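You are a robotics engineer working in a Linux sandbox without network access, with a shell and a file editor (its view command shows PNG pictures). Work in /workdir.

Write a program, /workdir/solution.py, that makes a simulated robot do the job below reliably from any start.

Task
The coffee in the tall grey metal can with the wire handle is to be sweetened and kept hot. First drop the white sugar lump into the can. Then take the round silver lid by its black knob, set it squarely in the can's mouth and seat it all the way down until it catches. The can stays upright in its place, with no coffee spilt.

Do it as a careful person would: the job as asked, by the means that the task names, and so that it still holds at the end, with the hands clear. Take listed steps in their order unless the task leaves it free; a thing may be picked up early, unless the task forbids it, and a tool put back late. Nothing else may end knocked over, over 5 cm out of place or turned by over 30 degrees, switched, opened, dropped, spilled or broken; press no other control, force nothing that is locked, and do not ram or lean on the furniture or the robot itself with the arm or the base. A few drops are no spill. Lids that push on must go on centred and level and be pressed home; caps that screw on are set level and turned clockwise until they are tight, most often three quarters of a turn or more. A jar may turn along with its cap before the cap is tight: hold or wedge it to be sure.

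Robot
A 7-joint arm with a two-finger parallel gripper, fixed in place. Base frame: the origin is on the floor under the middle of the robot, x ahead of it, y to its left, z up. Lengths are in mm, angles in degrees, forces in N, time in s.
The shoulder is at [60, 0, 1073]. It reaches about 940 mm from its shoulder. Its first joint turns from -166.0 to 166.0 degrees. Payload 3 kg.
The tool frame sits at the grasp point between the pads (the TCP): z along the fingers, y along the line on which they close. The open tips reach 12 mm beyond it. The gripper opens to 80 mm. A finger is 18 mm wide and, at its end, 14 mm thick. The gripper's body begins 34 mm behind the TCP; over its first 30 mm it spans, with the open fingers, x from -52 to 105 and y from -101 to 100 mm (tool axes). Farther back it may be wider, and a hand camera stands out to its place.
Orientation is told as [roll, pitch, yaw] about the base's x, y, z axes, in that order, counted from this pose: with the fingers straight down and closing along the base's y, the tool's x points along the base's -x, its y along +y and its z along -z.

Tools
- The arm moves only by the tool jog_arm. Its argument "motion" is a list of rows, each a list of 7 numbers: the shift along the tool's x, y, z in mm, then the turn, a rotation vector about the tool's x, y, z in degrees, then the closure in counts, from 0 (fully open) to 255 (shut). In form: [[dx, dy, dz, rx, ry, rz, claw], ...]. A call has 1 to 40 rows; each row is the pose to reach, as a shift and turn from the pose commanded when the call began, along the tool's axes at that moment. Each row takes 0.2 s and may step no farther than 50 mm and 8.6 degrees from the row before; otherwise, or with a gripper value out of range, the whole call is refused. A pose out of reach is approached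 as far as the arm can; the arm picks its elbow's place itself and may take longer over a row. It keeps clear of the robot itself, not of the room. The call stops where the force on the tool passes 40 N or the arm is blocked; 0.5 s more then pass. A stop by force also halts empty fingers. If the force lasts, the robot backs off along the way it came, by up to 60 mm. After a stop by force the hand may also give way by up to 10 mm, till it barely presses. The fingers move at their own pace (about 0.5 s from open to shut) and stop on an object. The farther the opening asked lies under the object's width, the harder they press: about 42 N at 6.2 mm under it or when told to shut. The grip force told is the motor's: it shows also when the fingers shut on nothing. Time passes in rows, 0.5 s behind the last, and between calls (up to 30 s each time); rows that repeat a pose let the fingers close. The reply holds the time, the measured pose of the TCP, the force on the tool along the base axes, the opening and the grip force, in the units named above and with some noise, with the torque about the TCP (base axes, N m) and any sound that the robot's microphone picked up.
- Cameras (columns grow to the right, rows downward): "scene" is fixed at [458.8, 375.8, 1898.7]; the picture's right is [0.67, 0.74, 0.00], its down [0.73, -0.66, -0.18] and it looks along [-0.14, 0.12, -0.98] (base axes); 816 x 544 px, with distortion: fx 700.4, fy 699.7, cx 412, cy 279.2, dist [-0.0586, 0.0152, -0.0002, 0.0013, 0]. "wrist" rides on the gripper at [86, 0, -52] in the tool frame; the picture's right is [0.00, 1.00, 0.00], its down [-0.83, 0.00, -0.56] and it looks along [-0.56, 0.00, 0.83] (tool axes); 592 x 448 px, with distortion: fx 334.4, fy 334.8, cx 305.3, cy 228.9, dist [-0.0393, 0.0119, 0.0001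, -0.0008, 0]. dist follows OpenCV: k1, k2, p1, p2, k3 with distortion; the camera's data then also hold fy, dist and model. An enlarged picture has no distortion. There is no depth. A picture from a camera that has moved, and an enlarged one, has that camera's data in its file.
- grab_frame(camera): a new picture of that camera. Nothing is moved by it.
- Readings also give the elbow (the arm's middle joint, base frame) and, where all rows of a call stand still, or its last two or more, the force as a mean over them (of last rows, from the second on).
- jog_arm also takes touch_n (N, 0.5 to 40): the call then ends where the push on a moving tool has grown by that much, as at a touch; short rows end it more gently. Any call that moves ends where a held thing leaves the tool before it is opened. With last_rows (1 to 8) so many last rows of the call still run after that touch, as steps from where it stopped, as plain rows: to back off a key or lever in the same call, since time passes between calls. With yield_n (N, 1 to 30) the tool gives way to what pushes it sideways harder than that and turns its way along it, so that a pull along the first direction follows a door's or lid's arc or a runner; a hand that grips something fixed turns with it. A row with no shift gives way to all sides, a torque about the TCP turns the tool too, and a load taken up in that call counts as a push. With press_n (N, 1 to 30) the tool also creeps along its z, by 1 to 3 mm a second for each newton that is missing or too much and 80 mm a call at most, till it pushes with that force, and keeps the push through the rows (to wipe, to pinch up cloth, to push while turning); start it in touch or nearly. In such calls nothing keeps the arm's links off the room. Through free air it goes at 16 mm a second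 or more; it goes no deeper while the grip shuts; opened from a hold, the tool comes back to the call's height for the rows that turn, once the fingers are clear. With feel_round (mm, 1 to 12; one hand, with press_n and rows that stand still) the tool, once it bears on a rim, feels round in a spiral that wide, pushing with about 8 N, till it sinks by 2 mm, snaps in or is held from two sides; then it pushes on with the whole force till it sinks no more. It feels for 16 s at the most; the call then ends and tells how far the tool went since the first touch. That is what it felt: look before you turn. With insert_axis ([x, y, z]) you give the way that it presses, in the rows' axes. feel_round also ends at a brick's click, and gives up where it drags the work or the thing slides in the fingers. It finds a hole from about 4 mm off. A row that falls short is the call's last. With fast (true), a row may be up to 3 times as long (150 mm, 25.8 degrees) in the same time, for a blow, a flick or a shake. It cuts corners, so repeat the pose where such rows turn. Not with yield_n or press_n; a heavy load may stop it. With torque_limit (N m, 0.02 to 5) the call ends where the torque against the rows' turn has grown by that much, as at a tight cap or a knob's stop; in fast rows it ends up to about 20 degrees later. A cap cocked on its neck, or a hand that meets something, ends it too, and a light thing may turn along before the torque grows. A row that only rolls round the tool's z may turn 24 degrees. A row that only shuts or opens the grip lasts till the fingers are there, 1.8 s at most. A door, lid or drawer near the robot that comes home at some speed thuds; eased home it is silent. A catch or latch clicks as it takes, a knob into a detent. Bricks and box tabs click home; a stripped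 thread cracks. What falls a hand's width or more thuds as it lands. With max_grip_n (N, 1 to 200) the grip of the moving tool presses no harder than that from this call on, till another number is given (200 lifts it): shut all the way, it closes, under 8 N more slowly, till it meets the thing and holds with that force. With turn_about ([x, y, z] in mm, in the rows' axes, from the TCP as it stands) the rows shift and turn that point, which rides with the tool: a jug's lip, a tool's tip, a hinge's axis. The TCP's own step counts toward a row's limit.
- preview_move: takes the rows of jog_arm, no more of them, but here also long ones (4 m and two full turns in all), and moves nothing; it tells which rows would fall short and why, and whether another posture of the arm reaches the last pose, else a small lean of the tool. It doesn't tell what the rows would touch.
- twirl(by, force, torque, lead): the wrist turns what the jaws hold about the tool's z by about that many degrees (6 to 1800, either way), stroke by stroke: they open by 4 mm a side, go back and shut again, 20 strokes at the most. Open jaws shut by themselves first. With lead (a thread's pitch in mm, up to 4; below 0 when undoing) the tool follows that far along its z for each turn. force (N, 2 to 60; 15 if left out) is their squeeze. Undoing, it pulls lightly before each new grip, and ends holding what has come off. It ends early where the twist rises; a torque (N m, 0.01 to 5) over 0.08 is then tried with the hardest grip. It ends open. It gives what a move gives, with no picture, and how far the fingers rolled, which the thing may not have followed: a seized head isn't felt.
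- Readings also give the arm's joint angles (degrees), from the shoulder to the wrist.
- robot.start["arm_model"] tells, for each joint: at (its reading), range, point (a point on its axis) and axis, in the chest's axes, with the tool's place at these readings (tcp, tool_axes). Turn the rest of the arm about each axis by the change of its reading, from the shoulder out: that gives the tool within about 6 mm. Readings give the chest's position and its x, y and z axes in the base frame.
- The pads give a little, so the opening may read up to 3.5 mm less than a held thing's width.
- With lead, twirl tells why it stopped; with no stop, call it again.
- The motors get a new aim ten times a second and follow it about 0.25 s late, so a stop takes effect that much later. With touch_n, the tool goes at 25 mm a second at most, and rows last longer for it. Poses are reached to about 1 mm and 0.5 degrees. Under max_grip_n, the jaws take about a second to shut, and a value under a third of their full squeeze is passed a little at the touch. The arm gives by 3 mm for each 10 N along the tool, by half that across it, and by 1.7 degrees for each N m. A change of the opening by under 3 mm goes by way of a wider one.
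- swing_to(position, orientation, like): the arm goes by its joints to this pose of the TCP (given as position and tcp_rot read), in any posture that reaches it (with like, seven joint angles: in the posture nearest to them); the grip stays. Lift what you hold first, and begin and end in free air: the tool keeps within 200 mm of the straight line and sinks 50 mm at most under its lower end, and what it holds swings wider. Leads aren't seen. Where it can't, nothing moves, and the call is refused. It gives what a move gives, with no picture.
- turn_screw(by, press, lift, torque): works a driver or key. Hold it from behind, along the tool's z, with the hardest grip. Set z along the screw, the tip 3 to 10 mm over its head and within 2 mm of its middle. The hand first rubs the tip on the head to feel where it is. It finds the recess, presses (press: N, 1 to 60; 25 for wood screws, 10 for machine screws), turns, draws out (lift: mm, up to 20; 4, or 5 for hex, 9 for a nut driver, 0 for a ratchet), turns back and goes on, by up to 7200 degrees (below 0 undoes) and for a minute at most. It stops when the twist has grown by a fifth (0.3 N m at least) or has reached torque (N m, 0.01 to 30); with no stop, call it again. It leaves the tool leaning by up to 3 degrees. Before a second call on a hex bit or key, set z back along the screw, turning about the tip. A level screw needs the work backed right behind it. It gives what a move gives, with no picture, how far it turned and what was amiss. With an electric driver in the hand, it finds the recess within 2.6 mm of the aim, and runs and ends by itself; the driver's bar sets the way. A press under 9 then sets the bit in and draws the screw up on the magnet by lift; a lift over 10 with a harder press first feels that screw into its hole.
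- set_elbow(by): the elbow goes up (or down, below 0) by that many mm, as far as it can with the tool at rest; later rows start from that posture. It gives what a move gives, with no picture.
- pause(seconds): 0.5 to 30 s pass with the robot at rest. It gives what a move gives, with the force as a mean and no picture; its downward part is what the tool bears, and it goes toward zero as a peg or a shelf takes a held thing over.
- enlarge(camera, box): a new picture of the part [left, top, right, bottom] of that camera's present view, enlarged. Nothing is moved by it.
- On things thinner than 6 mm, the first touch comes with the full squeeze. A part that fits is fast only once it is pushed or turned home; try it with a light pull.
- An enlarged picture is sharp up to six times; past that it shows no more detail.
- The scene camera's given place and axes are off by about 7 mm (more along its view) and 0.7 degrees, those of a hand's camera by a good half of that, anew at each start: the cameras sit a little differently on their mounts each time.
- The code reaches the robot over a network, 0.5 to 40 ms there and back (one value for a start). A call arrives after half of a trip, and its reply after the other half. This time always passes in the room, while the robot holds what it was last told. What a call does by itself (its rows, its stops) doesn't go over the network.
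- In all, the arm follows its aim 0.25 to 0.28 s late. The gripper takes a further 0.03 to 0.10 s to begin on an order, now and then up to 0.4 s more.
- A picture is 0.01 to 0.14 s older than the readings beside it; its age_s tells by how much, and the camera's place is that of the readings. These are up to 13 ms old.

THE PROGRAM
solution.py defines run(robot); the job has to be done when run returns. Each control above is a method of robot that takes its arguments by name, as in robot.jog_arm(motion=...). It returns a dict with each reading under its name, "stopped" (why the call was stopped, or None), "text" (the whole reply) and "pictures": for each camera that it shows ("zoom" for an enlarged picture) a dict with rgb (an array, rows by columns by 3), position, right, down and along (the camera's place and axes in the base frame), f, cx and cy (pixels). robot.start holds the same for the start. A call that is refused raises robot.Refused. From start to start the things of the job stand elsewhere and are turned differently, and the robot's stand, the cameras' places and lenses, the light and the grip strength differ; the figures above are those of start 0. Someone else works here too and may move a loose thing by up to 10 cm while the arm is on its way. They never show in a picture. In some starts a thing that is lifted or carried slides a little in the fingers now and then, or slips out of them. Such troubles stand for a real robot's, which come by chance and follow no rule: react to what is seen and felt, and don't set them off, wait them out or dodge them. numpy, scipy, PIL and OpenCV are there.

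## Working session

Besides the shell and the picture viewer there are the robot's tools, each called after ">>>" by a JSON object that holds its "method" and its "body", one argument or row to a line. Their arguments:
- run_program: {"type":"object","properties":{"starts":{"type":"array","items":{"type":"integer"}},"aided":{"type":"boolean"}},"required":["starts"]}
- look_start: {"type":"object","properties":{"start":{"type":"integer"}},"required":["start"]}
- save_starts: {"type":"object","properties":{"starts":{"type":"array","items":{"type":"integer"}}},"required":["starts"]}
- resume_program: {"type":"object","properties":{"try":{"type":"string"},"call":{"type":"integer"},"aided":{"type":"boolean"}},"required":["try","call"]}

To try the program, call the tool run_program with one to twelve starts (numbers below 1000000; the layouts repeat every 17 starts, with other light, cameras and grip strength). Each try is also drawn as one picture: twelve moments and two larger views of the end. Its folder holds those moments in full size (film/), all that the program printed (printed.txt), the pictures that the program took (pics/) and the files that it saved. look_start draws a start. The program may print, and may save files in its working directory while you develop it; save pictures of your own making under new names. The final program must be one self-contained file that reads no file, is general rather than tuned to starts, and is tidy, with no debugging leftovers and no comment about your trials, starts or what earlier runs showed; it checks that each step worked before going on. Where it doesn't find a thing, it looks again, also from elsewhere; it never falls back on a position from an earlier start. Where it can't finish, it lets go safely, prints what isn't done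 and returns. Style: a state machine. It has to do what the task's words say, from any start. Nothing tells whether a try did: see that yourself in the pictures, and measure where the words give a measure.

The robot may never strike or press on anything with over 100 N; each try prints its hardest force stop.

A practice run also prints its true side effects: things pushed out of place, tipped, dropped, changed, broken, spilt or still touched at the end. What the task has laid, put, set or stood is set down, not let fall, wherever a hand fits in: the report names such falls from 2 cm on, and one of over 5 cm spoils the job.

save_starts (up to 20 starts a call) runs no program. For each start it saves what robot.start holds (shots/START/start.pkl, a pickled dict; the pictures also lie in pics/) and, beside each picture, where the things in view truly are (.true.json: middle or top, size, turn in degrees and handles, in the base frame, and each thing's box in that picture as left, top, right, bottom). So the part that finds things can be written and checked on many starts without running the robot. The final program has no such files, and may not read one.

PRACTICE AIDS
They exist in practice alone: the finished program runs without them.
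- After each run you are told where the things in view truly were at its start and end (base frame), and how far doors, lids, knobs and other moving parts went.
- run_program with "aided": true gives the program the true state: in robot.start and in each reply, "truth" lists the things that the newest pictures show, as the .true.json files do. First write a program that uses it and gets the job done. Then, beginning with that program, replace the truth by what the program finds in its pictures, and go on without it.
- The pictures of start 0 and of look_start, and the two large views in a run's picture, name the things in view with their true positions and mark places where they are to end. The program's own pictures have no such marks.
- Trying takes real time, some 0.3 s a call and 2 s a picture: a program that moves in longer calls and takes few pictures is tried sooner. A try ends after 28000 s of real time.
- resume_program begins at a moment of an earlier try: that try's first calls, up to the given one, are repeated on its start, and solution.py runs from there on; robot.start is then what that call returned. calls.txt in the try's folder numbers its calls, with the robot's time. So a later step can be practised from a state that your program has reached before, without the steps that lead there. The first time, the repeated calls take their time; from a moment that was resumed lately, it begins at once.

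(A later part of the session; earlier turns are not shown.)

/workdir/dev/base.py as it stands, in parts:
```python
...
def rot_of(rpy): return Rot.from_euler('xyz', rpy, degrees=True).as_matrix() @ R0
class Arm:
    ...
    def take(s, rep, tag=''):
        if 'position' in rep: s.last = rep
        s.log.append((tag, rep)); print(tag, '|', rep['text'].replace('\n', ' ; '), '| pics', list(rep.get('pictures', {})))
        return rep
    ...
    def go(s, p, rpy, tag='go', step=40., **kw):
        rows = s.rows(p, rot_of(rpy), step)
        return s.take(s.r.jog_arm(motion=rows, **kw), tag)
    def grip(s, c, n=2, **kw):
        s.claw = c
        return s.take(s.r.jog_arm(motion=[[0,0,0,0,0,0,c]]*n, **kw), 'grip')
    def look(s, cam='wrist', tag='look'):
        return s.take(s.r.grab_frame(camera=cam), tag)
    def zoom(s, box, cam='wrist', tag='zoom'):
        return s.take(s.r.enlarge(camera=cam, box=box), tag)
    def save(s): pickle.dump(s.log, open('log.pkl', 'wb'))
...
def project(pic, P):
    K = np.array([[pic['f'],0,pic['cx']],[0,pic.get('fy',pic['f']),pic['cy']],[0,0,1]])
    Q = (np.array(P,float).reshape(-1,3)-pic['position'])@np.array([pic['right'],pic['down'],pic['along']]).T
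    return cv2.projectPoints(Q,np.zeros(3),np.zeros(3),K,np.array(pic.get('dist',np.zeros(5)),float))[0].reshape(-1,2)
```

View /workdir/runs/002_start0/film.png

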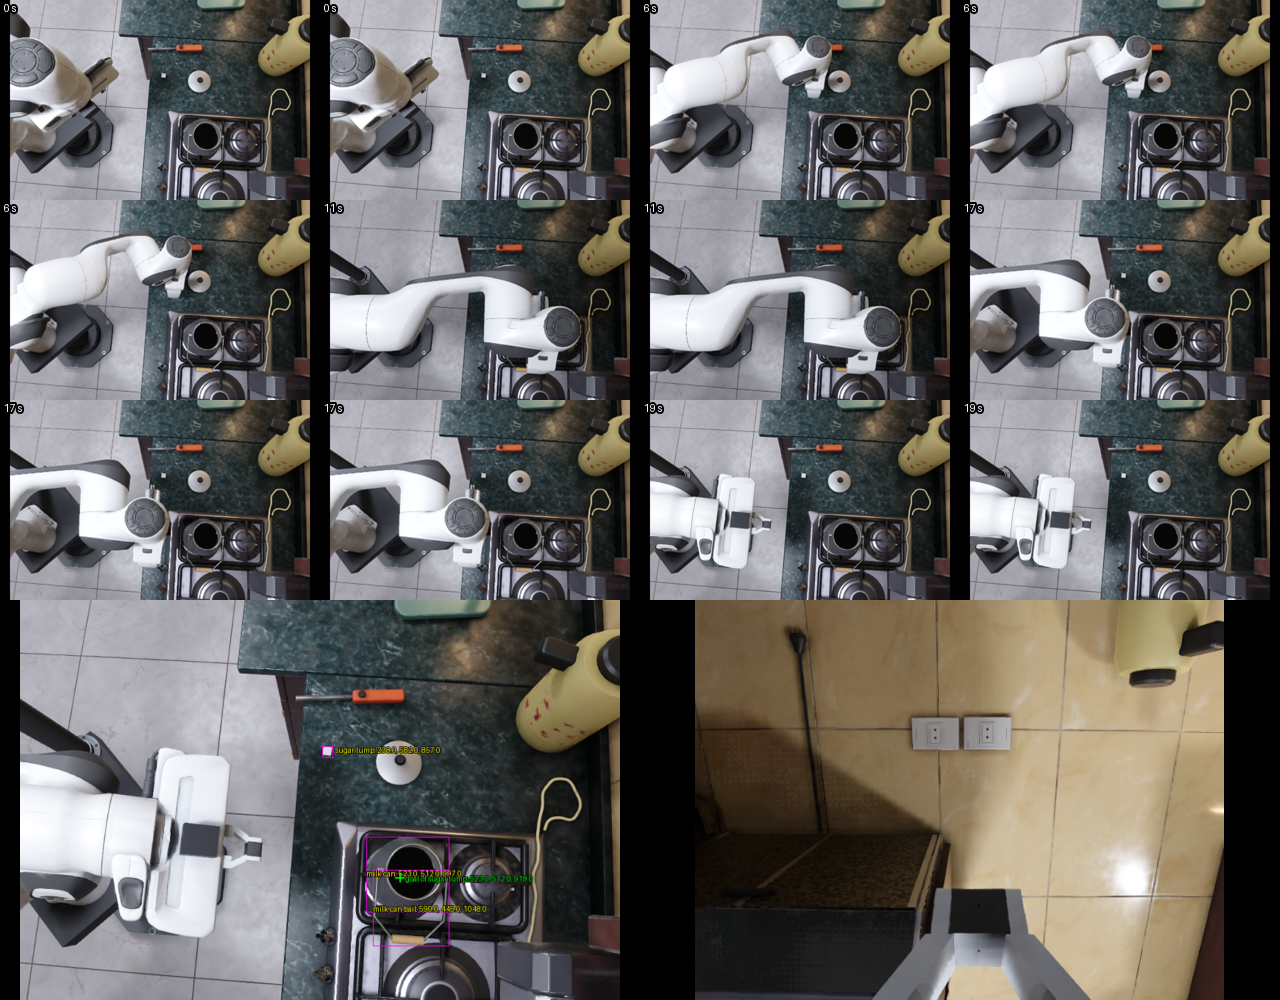

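```bash
cd /workdir && python3 -c "
from PIL import Image
a=Image.open('runs/002_start0/pics/004_zoom.png');b=Image.open('runs/002_start0/pics/008_zoom.png');print(a.size)
W=Image.new('RGB',(a.width*2,a.height));W.paste(a,(0,0));W.paste(b,(a.width,0));W.save('pics/t.png')"; cat runs/002_start0/pics/004_zoom.json
```

```text
(592, 450)
{"position": [296.0, 615.2, 990.7], "right": [-0.712, 0.7022, -0.0042], "down": [0.5787, 0.5902, 0.5628], "along": [0.3976, 0.3983, -0.8266], "f": 495.0, "cx": 303.6, "cy": 269.0, "age_s": 0.126}
```

View /workdir/pics/t.png

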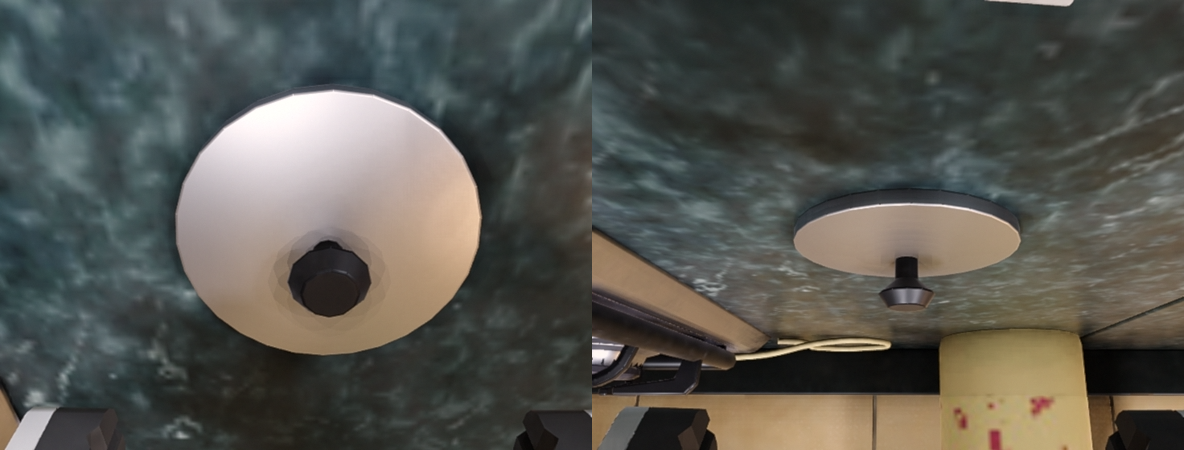

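```bash
cd /workdir && cat > dev/ex2.py <<'EOF'
def run(robot):
    a = Arm(robot)
    lid = np.array([355., 677.]); can = np.array([523., 512.]); lump=np.array([238.,582.])
    a.go([*(lid-[40,40]), 1150], [0,0,45], 'high'); a.look()
    for y in (0,90,45):
        a.go([*(lid), 940], [0,0,y], 'over lid low'); a.look()
    a.go([*(lid-[45,45]), 930], [0,0,45], 'before lid')
    R = Rot.from_euler('z',45,degrees=True)*Rot.from_euler('y',-35,degrees=True)
    a.go([*(lid-[45,45]), 912], R.as_euler('xyz',degrees=True), 'slant'); a.look()
    a.zoom([200,80,420,245])
    a.go([*(lid-[45,45]), 1170], [0,0,45], 'up')
    a.go([*can, 1170], [0,0,45], 'over can'); a.look()
    a.go([*can, 1130], [0,0,45], 'over can'); a.look()
    a.go([*can, 1130], [0,0,90], 'over can'); a.look()
    a.go([*can, 1130], [0,0,0], 'over can'); a.look()
    a.go([*(can+[40,40]), 1140], [0,0,45], 'over can'); a.look()
    a.go([*(can-[120,120]), 1170], [0,0,45], 'back')
    R = Rot.from_euler('z',45,degrees=True)*Rot.from_euler('y',-50,degrees=True)
    a.go([*(can-[80,80]), 1130], R.as_euler('xyz',degrees=True), 'side'); a.look()
    a.go([*(can-[160,160]), 1300], R.as_euler('xyz',degrees=True), 'hood'); a.look()
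    a.save()
EOF
cat dev/base.py dev/ex2.py > solution.py
cat > dev/mont.py <<'EOF'
import sys
from PIL import Image, ImageDraw
def mont(files,out,cols=3,scale=1.0):
    ims=[Image.open(f).convert('RGB') for f in files]
    ims=[i.resize((int(i.width*scale),int(i.height*scale)),Image.LANCZOS) for i in ims]
    w=max(i.width for i in ims);h=max(i.height for i in ims)
    W=Image.new('RGB',(w*min(cols,len(ims)),h*((len(ims)+cols-1)//cols)))
    for k,i in enumerate(ims):
        ImageDraw.Draw(i).text((3,3),'/'.join(files[k].split('/')[-3:]),fill=(255,255,0))
        W.paste(i,((k%cols)*w,(k//cols)*h))
    W.save(out)
if __name__=='__main__':
    mont(sys.argv[3:],'/workdir/pics/t.png',int(sys.argv[1]),float(sys.argv[2]))
EOF
```

```text
(no output)
```

>>> {"method": "run_program", "body": {
  "starts": [0],
  "aided": true
}}

```text
start 0: the program ran to its end; ended at 31 s after 28 calls; force stops 0; side effects: none; picture: runs/003_start0/film.png
truly, at the start (base frame, mm): sugar lump middle [238.0, 582.0, 857.0], turned -140.0 degrees; milk can middle [523.0, 512.0, 997.0], turned -135.0 degrees; milk can bail middle [590.0, 445.0, 1048.0], turned to -100.0 degrees (shut -100.0, open 0.0)
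truly, at the end (base frame, mm): sugar lump middle [238.0, 582.0, 857.0], turned -140.0 degrees; milk can middle [523.0, 512.0, 997.0], turned -135.0 degrees; milk can bail middle [590.0, 445.0, 1048.0], turned to -100.0 degrees (shut -100.0, open 0.0)
truly, parts that move: milk can bail turns from -100 (shut) to 0 (open) degrees: -100 at the start, -100 to -100 on the way, -100 at the end; lighter button slides from 0 (shut) to 4 (open) mm: -0 at the start, -0 to -0 on the way, -0 at the end; flask pump slides from 0 (shut) to 22 (open) mm: -0 at the start, -0 to -0 on the way, -0 at the end; medium ring knob turns from 0 (shut) to 170 (open) degrees: 0 at the start, 0 to 0 on the way, 0 at the end; crockery cupboard right drawer slides from 0 (shut) to 359 (open) mm: 0 at the start, 0 to 0 on the way, 0 at the end; large ring knob turns from 0 (shut) to 170 (open) degrees: 0 at the start, 0 to 0 on the way, 0 at the end; wok ring knob turns from 0 (shut) to 170 (open) degrees: 0 at the start, 0 to 0 on the way, 0 at the end; simmer ring knob turns from 0 (shut) to 170 (open) degrees: 0 at the start, 0 to 0 on the way, 0 at the end
]] | pics []
look | taken | pics ['wrist']
over can | time_s: 23.1 ; position: [522.6, 511.5, 1129.5] ; tcp_rot: [0.0, 0.1, -0.1] ; wrist_force: [-0.2, -0.4, -0.3] ; wrist_torque: [0.02, 0.01, -0.01] ; gripper_width: 80.2 ; finger_force: 0.0 ; joint angles: [48.5, 25.3, -0.8, 75.0, 0.5, 79.9, 47.7] ; elbow: [201.0, 158.2, 1324.3] ; joints allow a turn about the tool's z of: [70.0, -270.0] ; chest position: [-0.0, -0.0, 1072.9] ; chest axes: [[1.0, 0.0, 0.0001], [0.0, 1.0, 0.0], [-0.0001, 0.0, 1.0]] | pics []
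look | taken | pics ['wrist']
over can | time_s: 25.0 ; position: [562.8, 552.3, 1140.8] ; tcp_rot: [0.1, -0.1, 45.4] ; wrist_force: [-0.1, 0.1, -0.5] ; wrist_torque: [-0.04, 0.0, 0.02] ; gripper_width: 80.2 ; finger_force: 0.0 ; joint angles: [45.2, 44.8, 5.4, 41.4, -3.7, 93.8, 3.4] ; elbow: [253.7, 203.6, 1239.8] ; joints allow a turn about the tool's z of: [120.0, -220.0] ; chest position: [-0.0, -0.0, 1072.9] ; chest axes: [[1.0, 0.0, 0.0], [0.0, 1.0, 0.0], [0.0, 0.0, 1.0]] | pics []
look | taken | pics ['wrist']
back | time_s: 26.9 ; position: [401.0, 392.1, 1168.5] ; tcp_rot: [0.1, 0.0, 44.8] ; wrist_force: [0.2, 0.3, -0.8] ; wrist_torque: [-0.01, -0.02, 0.03] ; gripper_width: 80.2 ; finger_force: 0.0 ; joint angles: [41.5, -7.8, 7.0, 113.0, 1.1, 74.7, 3.4] ; elbow: [83.3, 30.8, 1396.0] ; joints allow a turn about the tool's z of: [110.0, -210.0] ; chest position: [0.1, -0.0, 1072.9] ; chest axes: [[1.0, 0.0, -0.0001], [0.0, 1.0, 0.0], [0.0001, 0.0, 1.0]] | pics []
side | time_s: 29.6 ; position: [443.9, 433.7, 1131.2] ; tcp_rot: [-0.3, -49.7, 45.3] ; wrist_force: [0.5, 0.2, -0.8] ; wrist_torque: [0.02, 0.03, 0.0] ; gripper_width: 80.2 ; finger_force: 0.1 ; joint angles: [34.3, -10.2, 12.0, 142.4, -13.1, -2.1, 15.2] ; elbow: [72.9, 25.4, 1398.5] ; joints allow a turn about the tool's z of: [170.0, -270.0] ; chest position: [-0.0, -0.0, 1072.9] ; chest axes: [[1.0, 0.0, 0.0], [0.0, 1.0, 0.0], [0.0, 0.0, 1.0]] | pics []
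look | taken | pics ['wrist']
hood | time_s: 31.3 ; position: [361.0, 350.3, 1301.6] ; tcp_rot: [-0.2, -50.0, 45.3] ; wrist_force: [-0.8, 0.8, -0.6] ; wrist_torque: [-0.03, 0.03, 0.01] ; gripper_width: 80.2 ; finger_force: 0.1 ; joint angles: [47.0, -41.2, 2.4, 142.9, -4.0, 28.5, 6.9] ; elbow: [-41.2, -104.3, 1364.8] ; joints allow a turn about the tool's z of: [140.0, -260.0] ; chest position: [-0.0, 0.1, 1072.9] ; chest axes: [[1.0, 0.0, -0.0001], [0.0, 1.0, -0.0001], [0.0001, 0.0001, 1.0]] | pics []
look | taken | pics ['wrist']
```

```bash
cd /workdir && python3 dev/mont.py 4 0.85 $(ls runs/003_start0/pics/*.png | grep -v 000_)
```

```text
(no output)
```

View /workdir/pics/t.png

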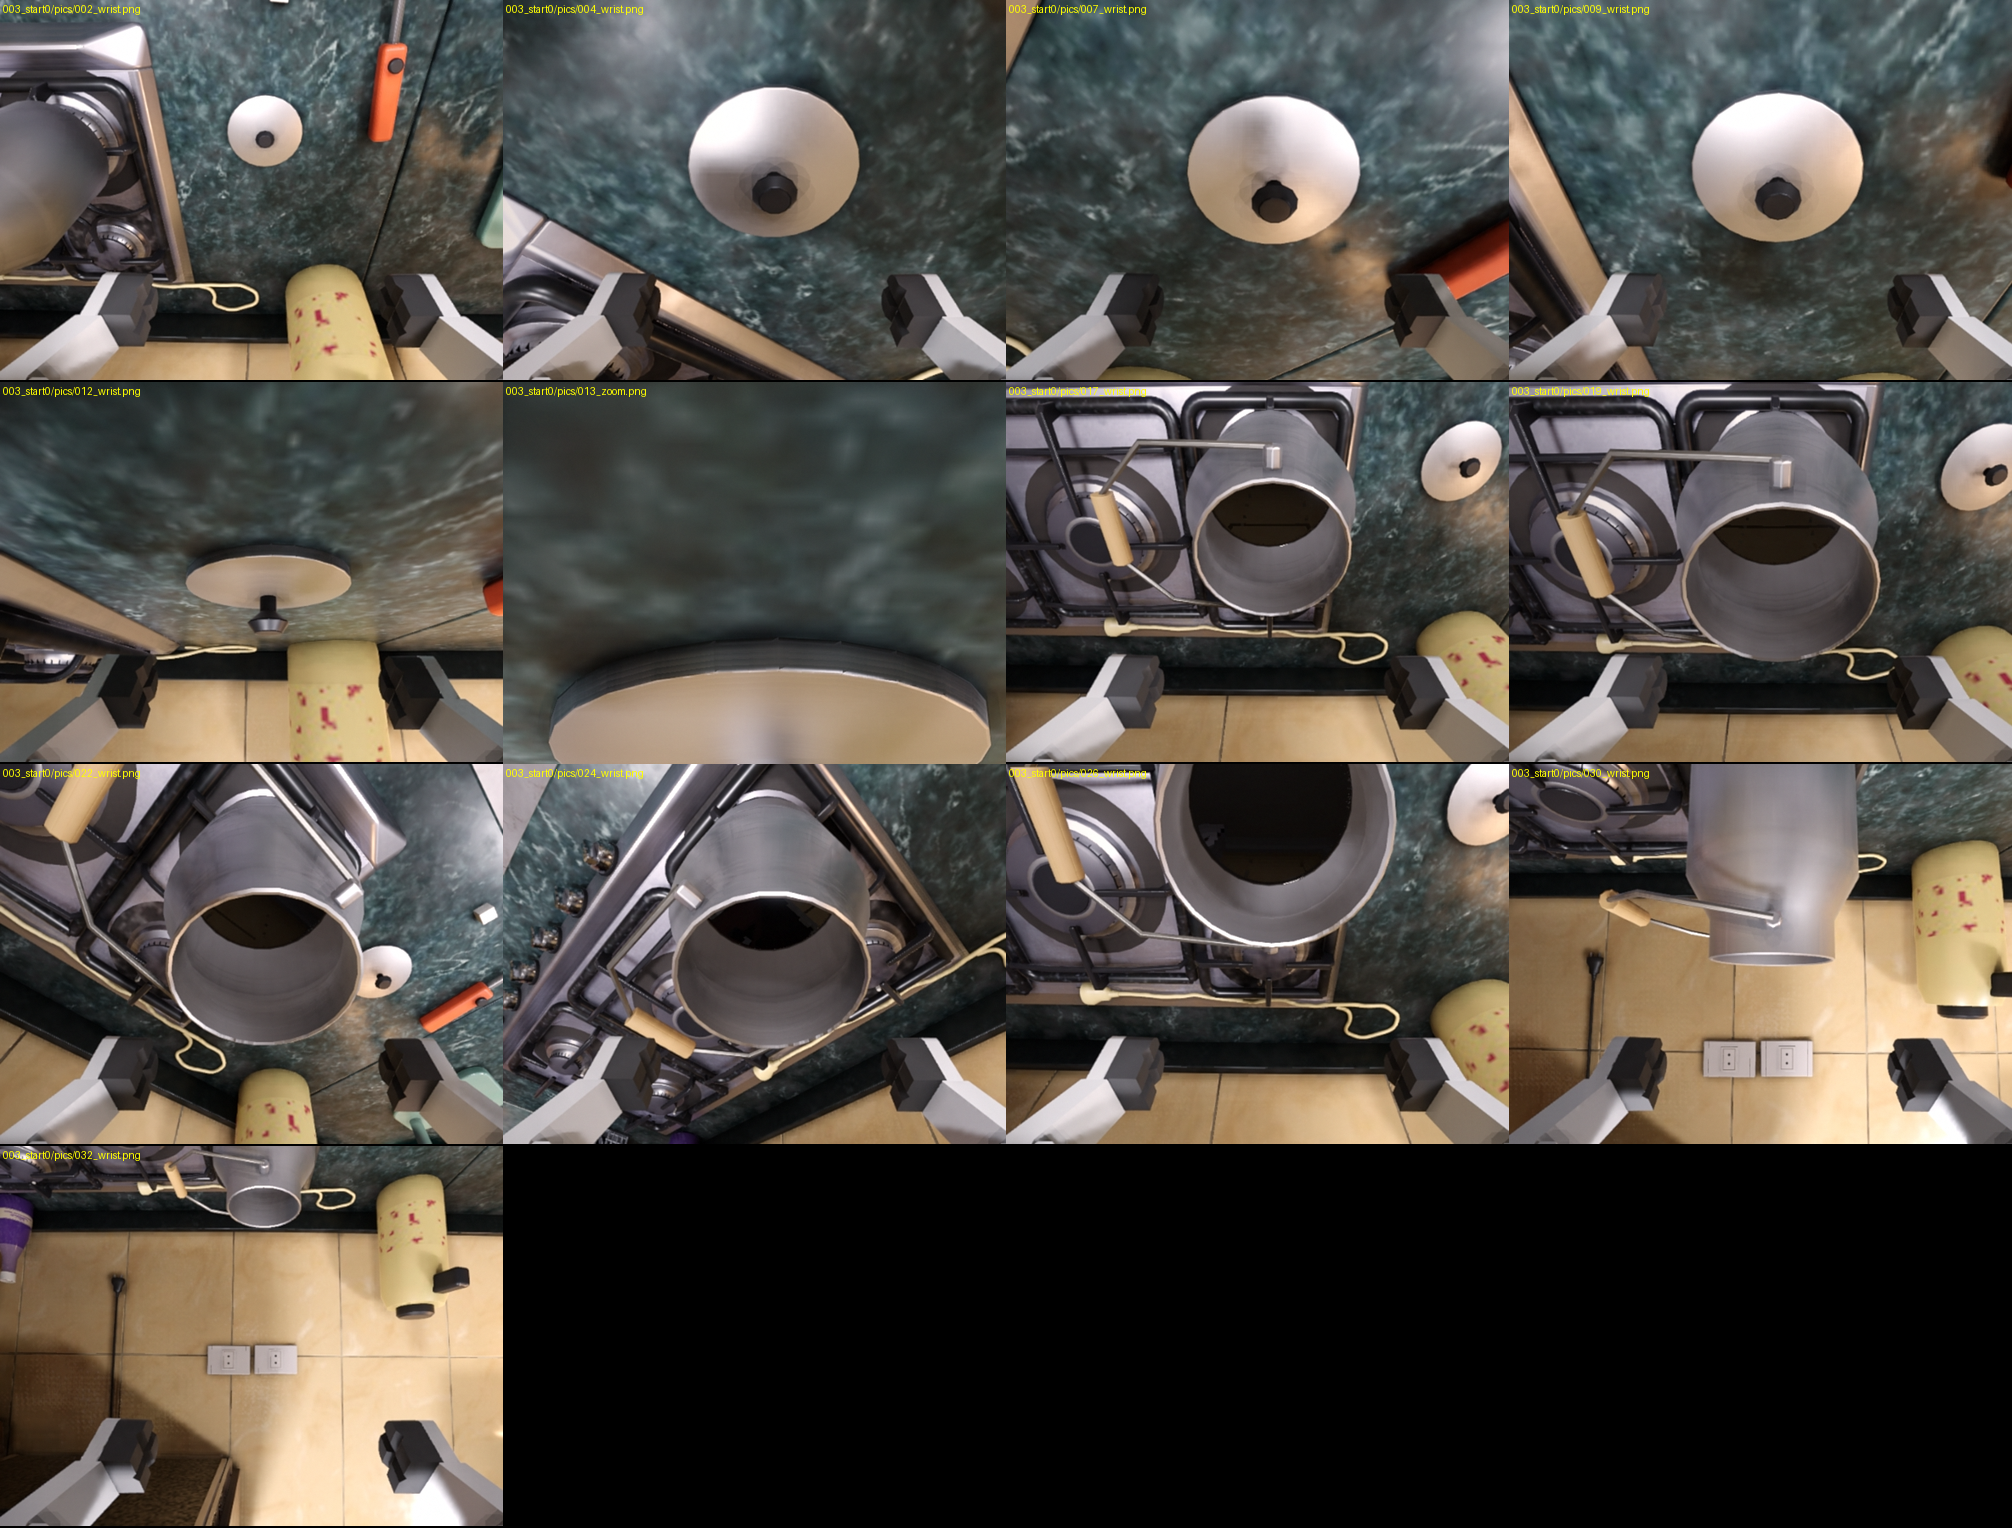

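```bash
cd /workdir && cat > dev/fit1.py <<'EOF'
import sys; sys.path.insert(0,'dev')
from base import *
from scipy.optimize import least_squares
from scipy.ndimage import map_coordinates, gaussian_filter1d
log=pickle.load(open('runs/003_start0/log.pkl','rb'))
V=[];last=None
for tag,r in log:
    if 'position' in r: last=r
    if 'wrist' in r.get('pictures',{}):
        print(len(V),[k for k in r], last['position'])
        V.append((last,r['pictures']['wrist']))
def polar(pic,c,rs,n=180):
    th=np.arange(n)*2*np.pi/n
    P=np.stack([c[0]+np.cos(th)[:,None]*rs,c[1]+np.sin(th)[:,None]*rs,np.full((n,len(rs)),c[2])],-1)
    uv=project(pic,P.reshape(-1,3)).reshape(n,len(rs),2)
    g=pic['rgb'].astype(float).mean(2)
    return map_coordinates(g,[uv[...,1],uv[...,0]],order=1,cval=np.nan),uv
ims=[]
for i in (6,7,8,9,10,5):
    I,uv=polar(V[i][1],[523,512,1082],np.arange(30,60,0.2),360); ims.append(I)
for i in (1,2,3):
    I,uv=polar(V[i][1],[355,677,856],np.arange(30,60,0.2),360); ims.append(I)
cv2.imwrite('pics/t.png',np.nan_to_num(np.hstack(ims)))
for st,p in V:
    Rt=rot_of(st['tcp_rot']); print((Rt.T@(p['position']-st['position'])).round(2),(Rt.T@p['along']).round(4),(Rt.T@p['right']).round(4))
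EOF
python3 dev/fit1.py
```

```text
0 ['stopped', 'text', 'taken', 'truth', 'pictures'] [314.6, 638.0, 1149.5]
1 ['stopped', 'text', 'taken', 'truth', 'pictures'] [354.6, 675.7, 941.0]
2 ['stopped', 'text', 'taken', 'truth', 'pictures'] [354.7, 676.9, 938.6]
3 ['stopped', 'text', 'taken', 'truth', 'pictures'] [354.8, 677.4, 941.3]
4 ['stopped', 'text', 'taken', 'truth', 'pictures'] [310.8, 632.2, 913.2]
5 ['stopped', 'text', 'taken', 'truth', 'pictures'] [523.1, 511.9, 1168.7]
6 ['stopped', 'text', 'taken', 'truth', 'pictures'] [525.2, 511.4, 1130.8]
7 ['stopped', 'text', 'taken', 'truth', 'pictures'] [522.0, 512.5, 1131.1]
8 ['stopped', 'text', 'taken', 'truth', 'pictures'] [522.6, 511.5, 1129.5]
9 ['stopped', 'text', 'taken', 'truth', 'pictures'] [562.8, 552.3, 1140.8]
10 ['stopped', 'text', 'taken', 'truth', 'pictures'] [443.9, 433.7, 1131.2]
11 ['stopped', 'text', 'taken', 'truth', 'pictures'] [361.0, 350.3, 1301.6]
[ 86.39  -0.65 -51.65] [-5.631e-01  4.000e-04  8.264e-01] [1.8e-03 1.0e+00 7.0e-04]
[ 86.09  -0.19 -51.55] [-5.636e-01  1.000e-04  8.261e-01] [1.e-03 1.e+00 6.e-04]
[ 86.63  -0.39 -52.15] [-5.616e-01  8.000e-04  8.275e-01] [2.e-03 1.e+00 4.e-04]
[ 86.12  -0.47 -52.05] [-5.621e-01  6.000e-04  8.272e-01] [1.9e-03 1.0e+00 6.0e-04]
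[ 86.53  -0.53 -51.59] [-0.5625  0.0018  0.8268] [ 1.8e-03  1.0e+00 -8.0e-04]
[ 86.23  -0.14 -52.  ] [-5.623e-01 -5.000e-04  8.269e-01] [7.e-04 1.e+00 1.e-03]
[ 86.23  -0.42 -51.9 ] [-5.619e-01  4.000e-04  8.273e-01] [1.6e-03 1.0e+00 6.0e-04]
[ 86.58  -0.3  -52.  ] [-5.611e-01  2.000e-04  8.277e-01] [1.1e-03 1.0e+00 4.0e-04]
[ 85.99  -0.15 -52.05] [-5.626e-01  1.000e-04  8.267e-01] [7.e-04 1.e+00 3.e-04]
[ 86.11  -0.37 -51.65] [-5.624e-01 -1.000e-04  8.269e-01] [0.0015 1.     0.001 ]
[ 86.39  -0.69 -51.62] [-0.562   0.0022  0.8272] [ 0.0021  1.     -0.0012]
[ 86.43  -0.46 -51.82] [-5.617e-01  4.000e-04  8.273e-01] [1.9000e-03 1.0001e+00 8.0000e-04][ WARN:0@0.636] global loadsave.cpp:1063 imwrite_ Unsupported depth image for selected encoder is fallbacked to CV_8U.
```

View /workdir/pics/t.png

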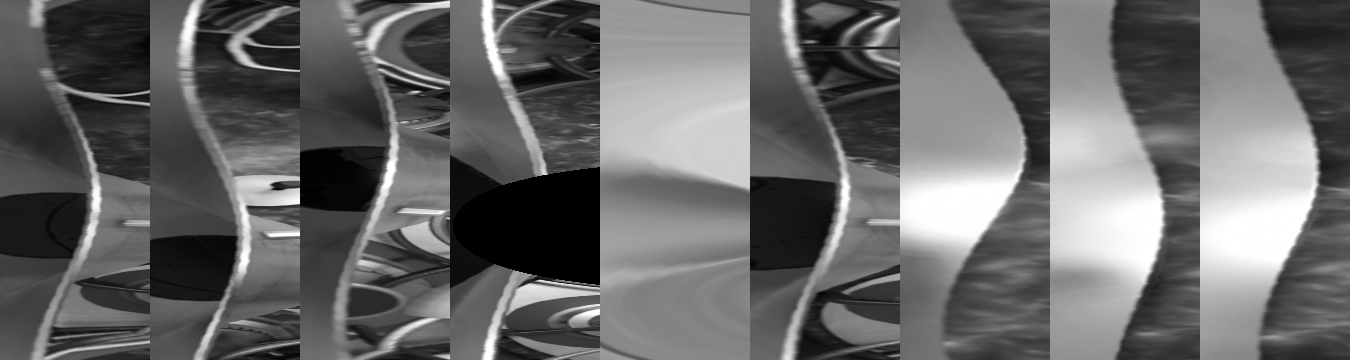

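```bash
cd /workdir && cat >> dev/fit1.py <<'EOF'
print('----')
def ray_n(pic,uv):
    K = np.array([[pic['f'],0,pic['cx']],[0,pic.get('fy',pic['f']),pic['cy']],[0,0,1]])
    n=cv2.undistortPoints(np.array(uv,float).reshape(-1,1,2), K, np.array(pic['dist'],float)).reshape(-1,2)
    return np.c_[n,np.ones(len(n))]
obs=[]
rs=np.arange(33,58,0.1)
for i in (5,6,7,8,9):
    I,uv=polar(V[i][1],[523,512,1082],rs)
    S=gaussian_filter1d(np.nan_to_num(I),3,axis=1); k=15
    ridge=np.minimum(S[:,k:-k]-S[:,:-2*k],S[:,k:-k]-S[:,2*k:]); ridge[np.isnan(I).any(1)]=0
    j=ridge.argmax(1); ok=ridge.max(1)>20
    obs.append((i,0,ray_n(V[i][1],uv[np.arange(180),j+k][ok])))
rs=np.arange(33,62,0.1)
for i in (0,1,2,3,4):
    I,uv=polar(V[i][1],[355,677,856],rs if i!=4 else np.arange(25,80,.2))
    S=-gaussian_filter1d(np.nan_to_num(I),4,axis=1,order=1)
    j=S.argmax(1); obs.append((i,1,ray_n(V[i][1],uv[np.arange(180),j])))
def cam(pic,x):
    A=np.array([pic['right'],pic['down'],pic['along']]).T
    return pic['position']+A@x[:3], A@Rot.from_rotvec(x[3:6],degrees=True).as_matrix()
def res(x,per=False):
    out=[]
    for i,o,n in obs:
        c=x[6+4*o:10+4*o]; p,A=cam(V[i][1],x); d=n@A.T
        P=p+d*((c[2]-p[2])/d[:,2:]); out.append((np.hypot(*(P[:,:2]-c[:2]).T)-c[3])*(0.3 if i in(0,4) else 1))
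    if per: return out
    return np.concatenate(out+[x[:3]/4*.3,x[3:6]/.4*.3])
r=least_squares(res,[0,0,0,0,0,0,523,512,1082,44,355,677,856,47],loss='cauchy',f_scale=.3)
np.set_printoptions(suppress=True,precision=2,linewidth=150)
print(r.x); print([round(float(np.median(abs(o))),2) for o in res(r.x,True)])
np.save('dev/x0.npy',r.x)
# knob profile from the slanted zoom of run 2
l2=pickle.load(open('runs/002_start0/log.pkl','rb'))
z=[rr['pictures']['zoom'] for t,rr in l2 if t=='zoom'][1]
def side(z,c,out):
    p,A=cam(z,r.x); zz=dict(z,position=p,right=A[:,0],down=A[:,1],along=A[:,2])
    u=np.arange(-50,50,.1); h=np.arange(900,840,-.1)
    d=np.array(c[:2])-p[:2]; d/=np.linalg.norm(d); e=np.array([d[1],-d[0]])
    U,H=np.meshgrid(u,h); P=np.stack([c[0]+U*e[0],c[1]+U*e[1],H],-1)
    uv=project(zz,P.reshape(-1,3)).reshape(*U.shape,2).astype(np.float32)
    im=cv2.remap(z['rgb'],uv[...,0],uv[...,1],cv2.INTER_CUBIC)[...,::-1].copy()
    for hh in range(845,900,5): cv2.line(im,(0,(900-hh)*10),(1000,(900-hh)*10),(0,255,0),1); cv2.putText(im,str(hh),(0,(900-hh)*10),0,.5,(0,255,255))
    for uu in range(-45,50,5): cv2.line(im,(500+uu*10,0),(500+uu*10,600),(0,160,0),1)
    return im
cv2.imwrite('pics/t.png',np.vstack([side(z,r.x[10:12],0)]))
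EOF
python3 dev/fit1.py | sed -n '/----/,$p'
```

```text
----
[  -2.8     3.16    4.15    0.3    -0.33   -0.    523.01  511.44 1079.4    43.35  354.64  678.46  853.62   47.51]
[0.16, 0.2, 0.27, 0.58, 0.16, 0.11, 1.43, 0.22, 0.3, 0.17][ WARN:0@0.374] global loadsave.cpp:1063 imwrite_ Unsupported depth image for selected encoder is fallbacked to CV_8U.
```

View /workdir/pics/t.png

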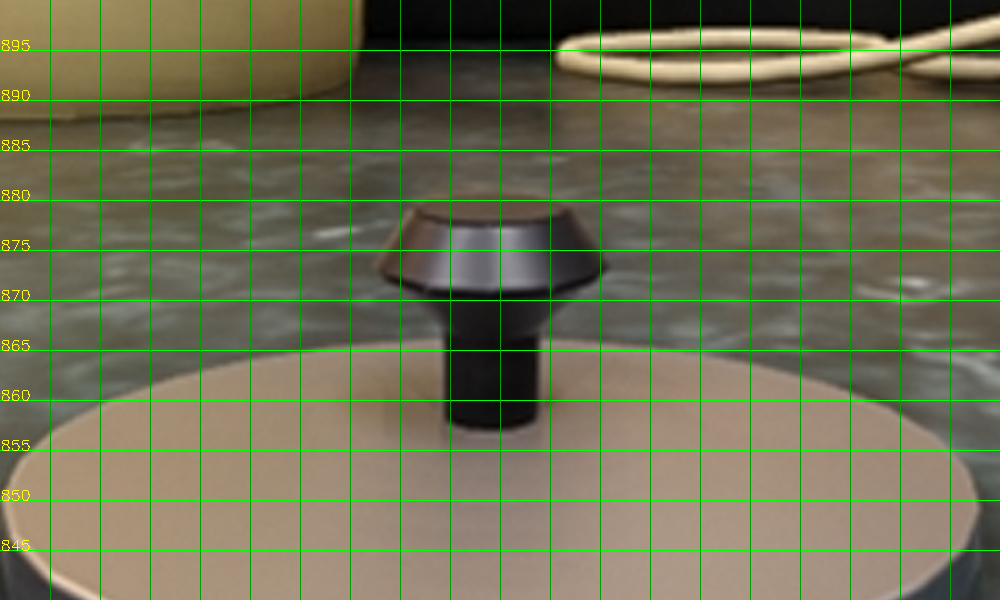

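```bash
cd /workdir && cat > dev/ex3.py <<'EOF'
def run(robot):
    a = Arm(robot)
    lid = np.array([354.7, 678.3]); can = np.array([523., 511.7]); lump=np.array([238.,582.])
    def go2(p,y,tag,**k):
        a.go(p,[0,0,y],tag,**k); a.go(p,[0,0,y],tag+'2')
    a.go([*lump, 1000], [0,0,40], 'high'); a.look()
    a.claw=110
    go2([*lump, 910], 40, 'above'); a.look()
    a.go([*lump, 865], [0,0,40], 'down', step=10, touch_n=8)
    a.grip(255,2,max_grip_n=15); a.look()
    a.go([*lump, 1130], [0,0,45], 'up'); a.look()
    go2([*can, 1130], 45, 'can'); a.look()
    a.go([*can, 1065], [0,0,45], 'in',step=15); a.look()
    a.grip(150,2); a.look()
    a.go([*can, 1140], [0,0,45], 'out',step=25)
    a.go([*(can+[45,45]), 1160], [0,0,45], 'peek'); a.look()
    a.claw=90
    a.go([*lid, 1140], [0,0,45], 'lid')
    go2([*lid, 920], 45, 'lid')
    a.go([*lid, 876], [0,0,45], 'down', step=10, touch_n=8); a.look()
    a.grip(255,2,max_grip_n=200); a.look()
    a.go([*lid, 900], [0,0,45], 'up',step=10); a.look()
    a.go([*lid, 1150], [0,0,45], 'up'); a.look()
    a.go([*can, 1150], [0,0,45], 'can'); a.look()
    go2([*can, 1120], 45, 'can'); a.look()
    a.take(robot.pause(seconds=0.5),'pause')
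    for k in range(14):
        r=a.take(robot.jog_arm(motion=[[0,0,1,0,0,0,255],[0,0,2,0,0,0,255],[0,0,2,0,0,0,255],[0,0,2,0,0,0,255]]),'step')
        if r['stopped'] or abs(r['wrist_force'][2])>32: break
    a.look()
    a.grip(90,2); a.look()
    a.go([*can, 1170], [0,0,45], 'up'); a.look()
    R = Rot.from_euler('z',45,degrees=True)*Rot.from_euler('y',-40,degrees=True)
    a.go([*(can-[60,60]), 1150], R.as_euler('xyz',degrees=True), 'side'); a.look(); a.zoom([200,80,420,245])
    a.save()
EOF
cat dev/base.py dev/ex3.py > solution.py
cat > dev/pl.py <<'EOF'
import sys,re
for l in open(sys.argv[1]):
    l=re.sub(r' ; (joint angles|elbow|joints allow[^:]*|chest position): \[[^\]]*\]','',l)
    l=re.sub(r' ; chest axes: \[\[.*?\]\]','',l).replace(' | pics []','').replace('wrist_','').replace('gripper_','').replace('position','p').replace('time_s','t')
    if not l.startswith('look'): print(l,end='')
EOF
```

```text
(no output)
```

>>> {"method": "run_program", "body": {
  "starts": [0],
  "aided": true
}}

```text
start 0: the program ran to its end; ended at 61 s after 59 calls; force stops 0; side effects: none; picture: runs/004_start0/film.png
truly, at the start (base frame, mm): sugar lump middle [238.0, 582.0, 857.0], turned -140.0 degrees; milk can middle [523.0, 512.0, 997.0], turned -135.0 degrees; milk can bail middle [590.0, 445.0, 1048.0], turned to -100.0 degrees (shut -100.0, open 0.0)
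truly, at the end (base frame, mm): milk can middle [524.0, 512.0, 997.0], turned -135.0 degrees; milk can lid middle [524.0, 512.0, 1098.0], turned -135.0 degrees; milk can bail middle [591.0, 445.0, 1048.0], turned to -100.0 degrees (shut -100.0, open 0.0); medium ring knob middle [519.0, 335.0, 876.0], turned to 0.0 degrees (shut 0.0, open 170.0); near pan support middle [590.0, 575.0, 890.0], turned -135.0 degrees; large ring knob middle [569.0, 285.0, 876.0], turned to 0.0 degrees (shut 0.0, open 170.0); medium burner cap middle [648.0, 641.0, 896.0], turned -135.0 degrees; wok burner cap middle [744.0, 416.0, 896.0], turned -135.0 degrees; wok ring knob middle [620.0, 234.0, 876.0], turned to 0.0 degrees (shut 0.0, open 170.0); wok pan support middle [738.0, 412.0, 890.0], turned -135.0 degrees
truly, parts that move: milk can bail turns from -100 (shut) to 0 (open) degrees: -100 at the start, -100 to -100 on the way, -100 at the end; lighter button slides from 0 (shut) to 4 (open) mm: -0 at the start, -0 to -0 on the way, -0 at the end; medium ring knob turns from 0 (shut) to 170 (open) degrees: 0 at the start, 0 to 0 on the way, 0 at the end; crockery cupboard right drawer slides from 0 (shut) to 359 (open) mm: 0 at the start, 0 to 0 on the way, 0 at the end; large ring knob turns from 0 (shut) to 170 (open) degrees: 0 at the start, 0 to 0 on the way, 0 at the end; pot cupboard left door turns from 0 (shut) to 100 (open) degrees: 0 at the start, 0 to 0 on the way, 0 at the end; wok ring knob turns from 0 (shut) to 170 (open) degrees: 0 at the start, 0 to 0 on the way, 0 at the end; flask pump slides from 0 (shut) to 22 (open) mm: -0 at the start, -0 to -0 on the way, -0 at the end
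 [-4.51, -4.79, 22.05] ; wrist_torque: [0.0, 0.01, 0.01] ; gripper_width: 21.7 ; finger_force: 41.0 ; joint angles: [42.4, 25.1, 7.0, 78.7, -3.1, 75.7, 4.6] ; elbow: [206.6, 147.6, 1323.6] ; joints allow a turn about the tool's z of: [120.0, -220.0] ; chest position: [-0.5, -0.5, 1072.9] ; chest axes: [[1.0, 0.0, 0.0005], [0.0, 1.0, 0.0005], [-0.0005, -0.0005, 1.0]] | pics []
step | time_s: 56.6 ; position: [523.3, 512.0, 1108.7] ; tcp_rot: [0.0, -0.8, 45.0] ; wrist_force: [-5.0, -5.2, 24.6] ; mean force: [-5.17, -5.13, 25.32] ; wrist_torque: [0.02, 0.0, -0.02] ; gripper_width: 21.7 ; finger_force: 41.1 ; joint angles: [42.4, 25.0, 7.1, 78.8, -3.2, 75.5, 4.6] ; elbow: [204.5, 149.8, 1327.1] ; joints allow a turn about the tool's z of: [120.0, -220.0] ; chest position: [-0.7, -0.7, 1073.1] ; chest axes: [[1.0, 0.0, 0.0006], [0.0, 1.0, 0.0006], [-0.0006, -0.0006, 1.0]] | pics []
look | taken | pics ['wrist']
grip | time_s: 58.6 ; position: [523.3, 512.0, 1108.6] ; tcp_rot: [0.0, -0.9, 45.0] ; wrist_force: [0.4, -0.2, 0.0] ; mean force: [-0.17, -0.23, -0.03] ; wrist_torque: [-0.03, -0.01, 0.01] ; gripper_width: 51.6 ; finger_force: 0.1 ; joint angles: [42.3, 24.8, 7.1, 79.2, -3.2, 75.4, 4.6] ; elbow: [206.3, 144.9, 1325.3] ; joints allow a turn about the tool's z of: [120.0, -220.0] ; chest position: [-0.1, -0.1, 1073.1] ; chest axes: [[1.0, 0.0, 0.0], [0.0, 1.0, 0.0], [0.0, 0.0, 1.0]] | pics []
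look | taken | pics ['wrist']
up | time_s: 59.7 ; position: [523.5, 511.8, 1153.9] ; tcp_rot: [-0.1, 0.7, 45.0] ; wrist_force: [0.4, -0.4, -0.4] ; wrist_torque: [-0.02, 0.01, 0.0] ; gripper_width: 51.6 ; finger_force: 0.0 ; joint angles: [42.6, 26.6, 7.3, 69.5, -3.3, 84.8, 4.5] ; elbow: [212.5, 154.5, 1318.8] ; joints allow a turn about the tool's z of: [120.0, -220.0] ; chest position: [-0.1, -0.1, 1073.1] ; chest axes: [[1.0, 0.0, 0.0], [0.0, 1.0, 0.0], [0.0, 0.0, 1.0]] | pics []
look | taken | pics ['wrist']
side | time_s: 61.4 ; position: [464.0, 452.2, 1149.6] ; tcp_rot: [0.0, -39.8, 44.8] ; wrist_force: [0.5, 0.2, -0.5] ; wrist_torque: [-0.01, -0.01, -0.03] ; gripper_width: 51.6 ; finger_force: 0.1 ; joint angles: [40.3, -7.5, 7.7, 131.1, -4.4, 16.6, 7.3] ; elbow: [81.6, 29.9, 1394.0] ; joints allow a turn about the tool's z of: [160.0, -220.0] ; chest position: [-0.1, -0.0, 1073.1] ; chest axes: [[1.0, 0.0, 0.0], [0.0, 1.0, -0.0001], [0.0, 0.0001, 1.0]] | pics []
look | taken | pics ['wrist']
zoom | 2.66 times; it has an f, cx and cy of its own | pics ['zoom']
```

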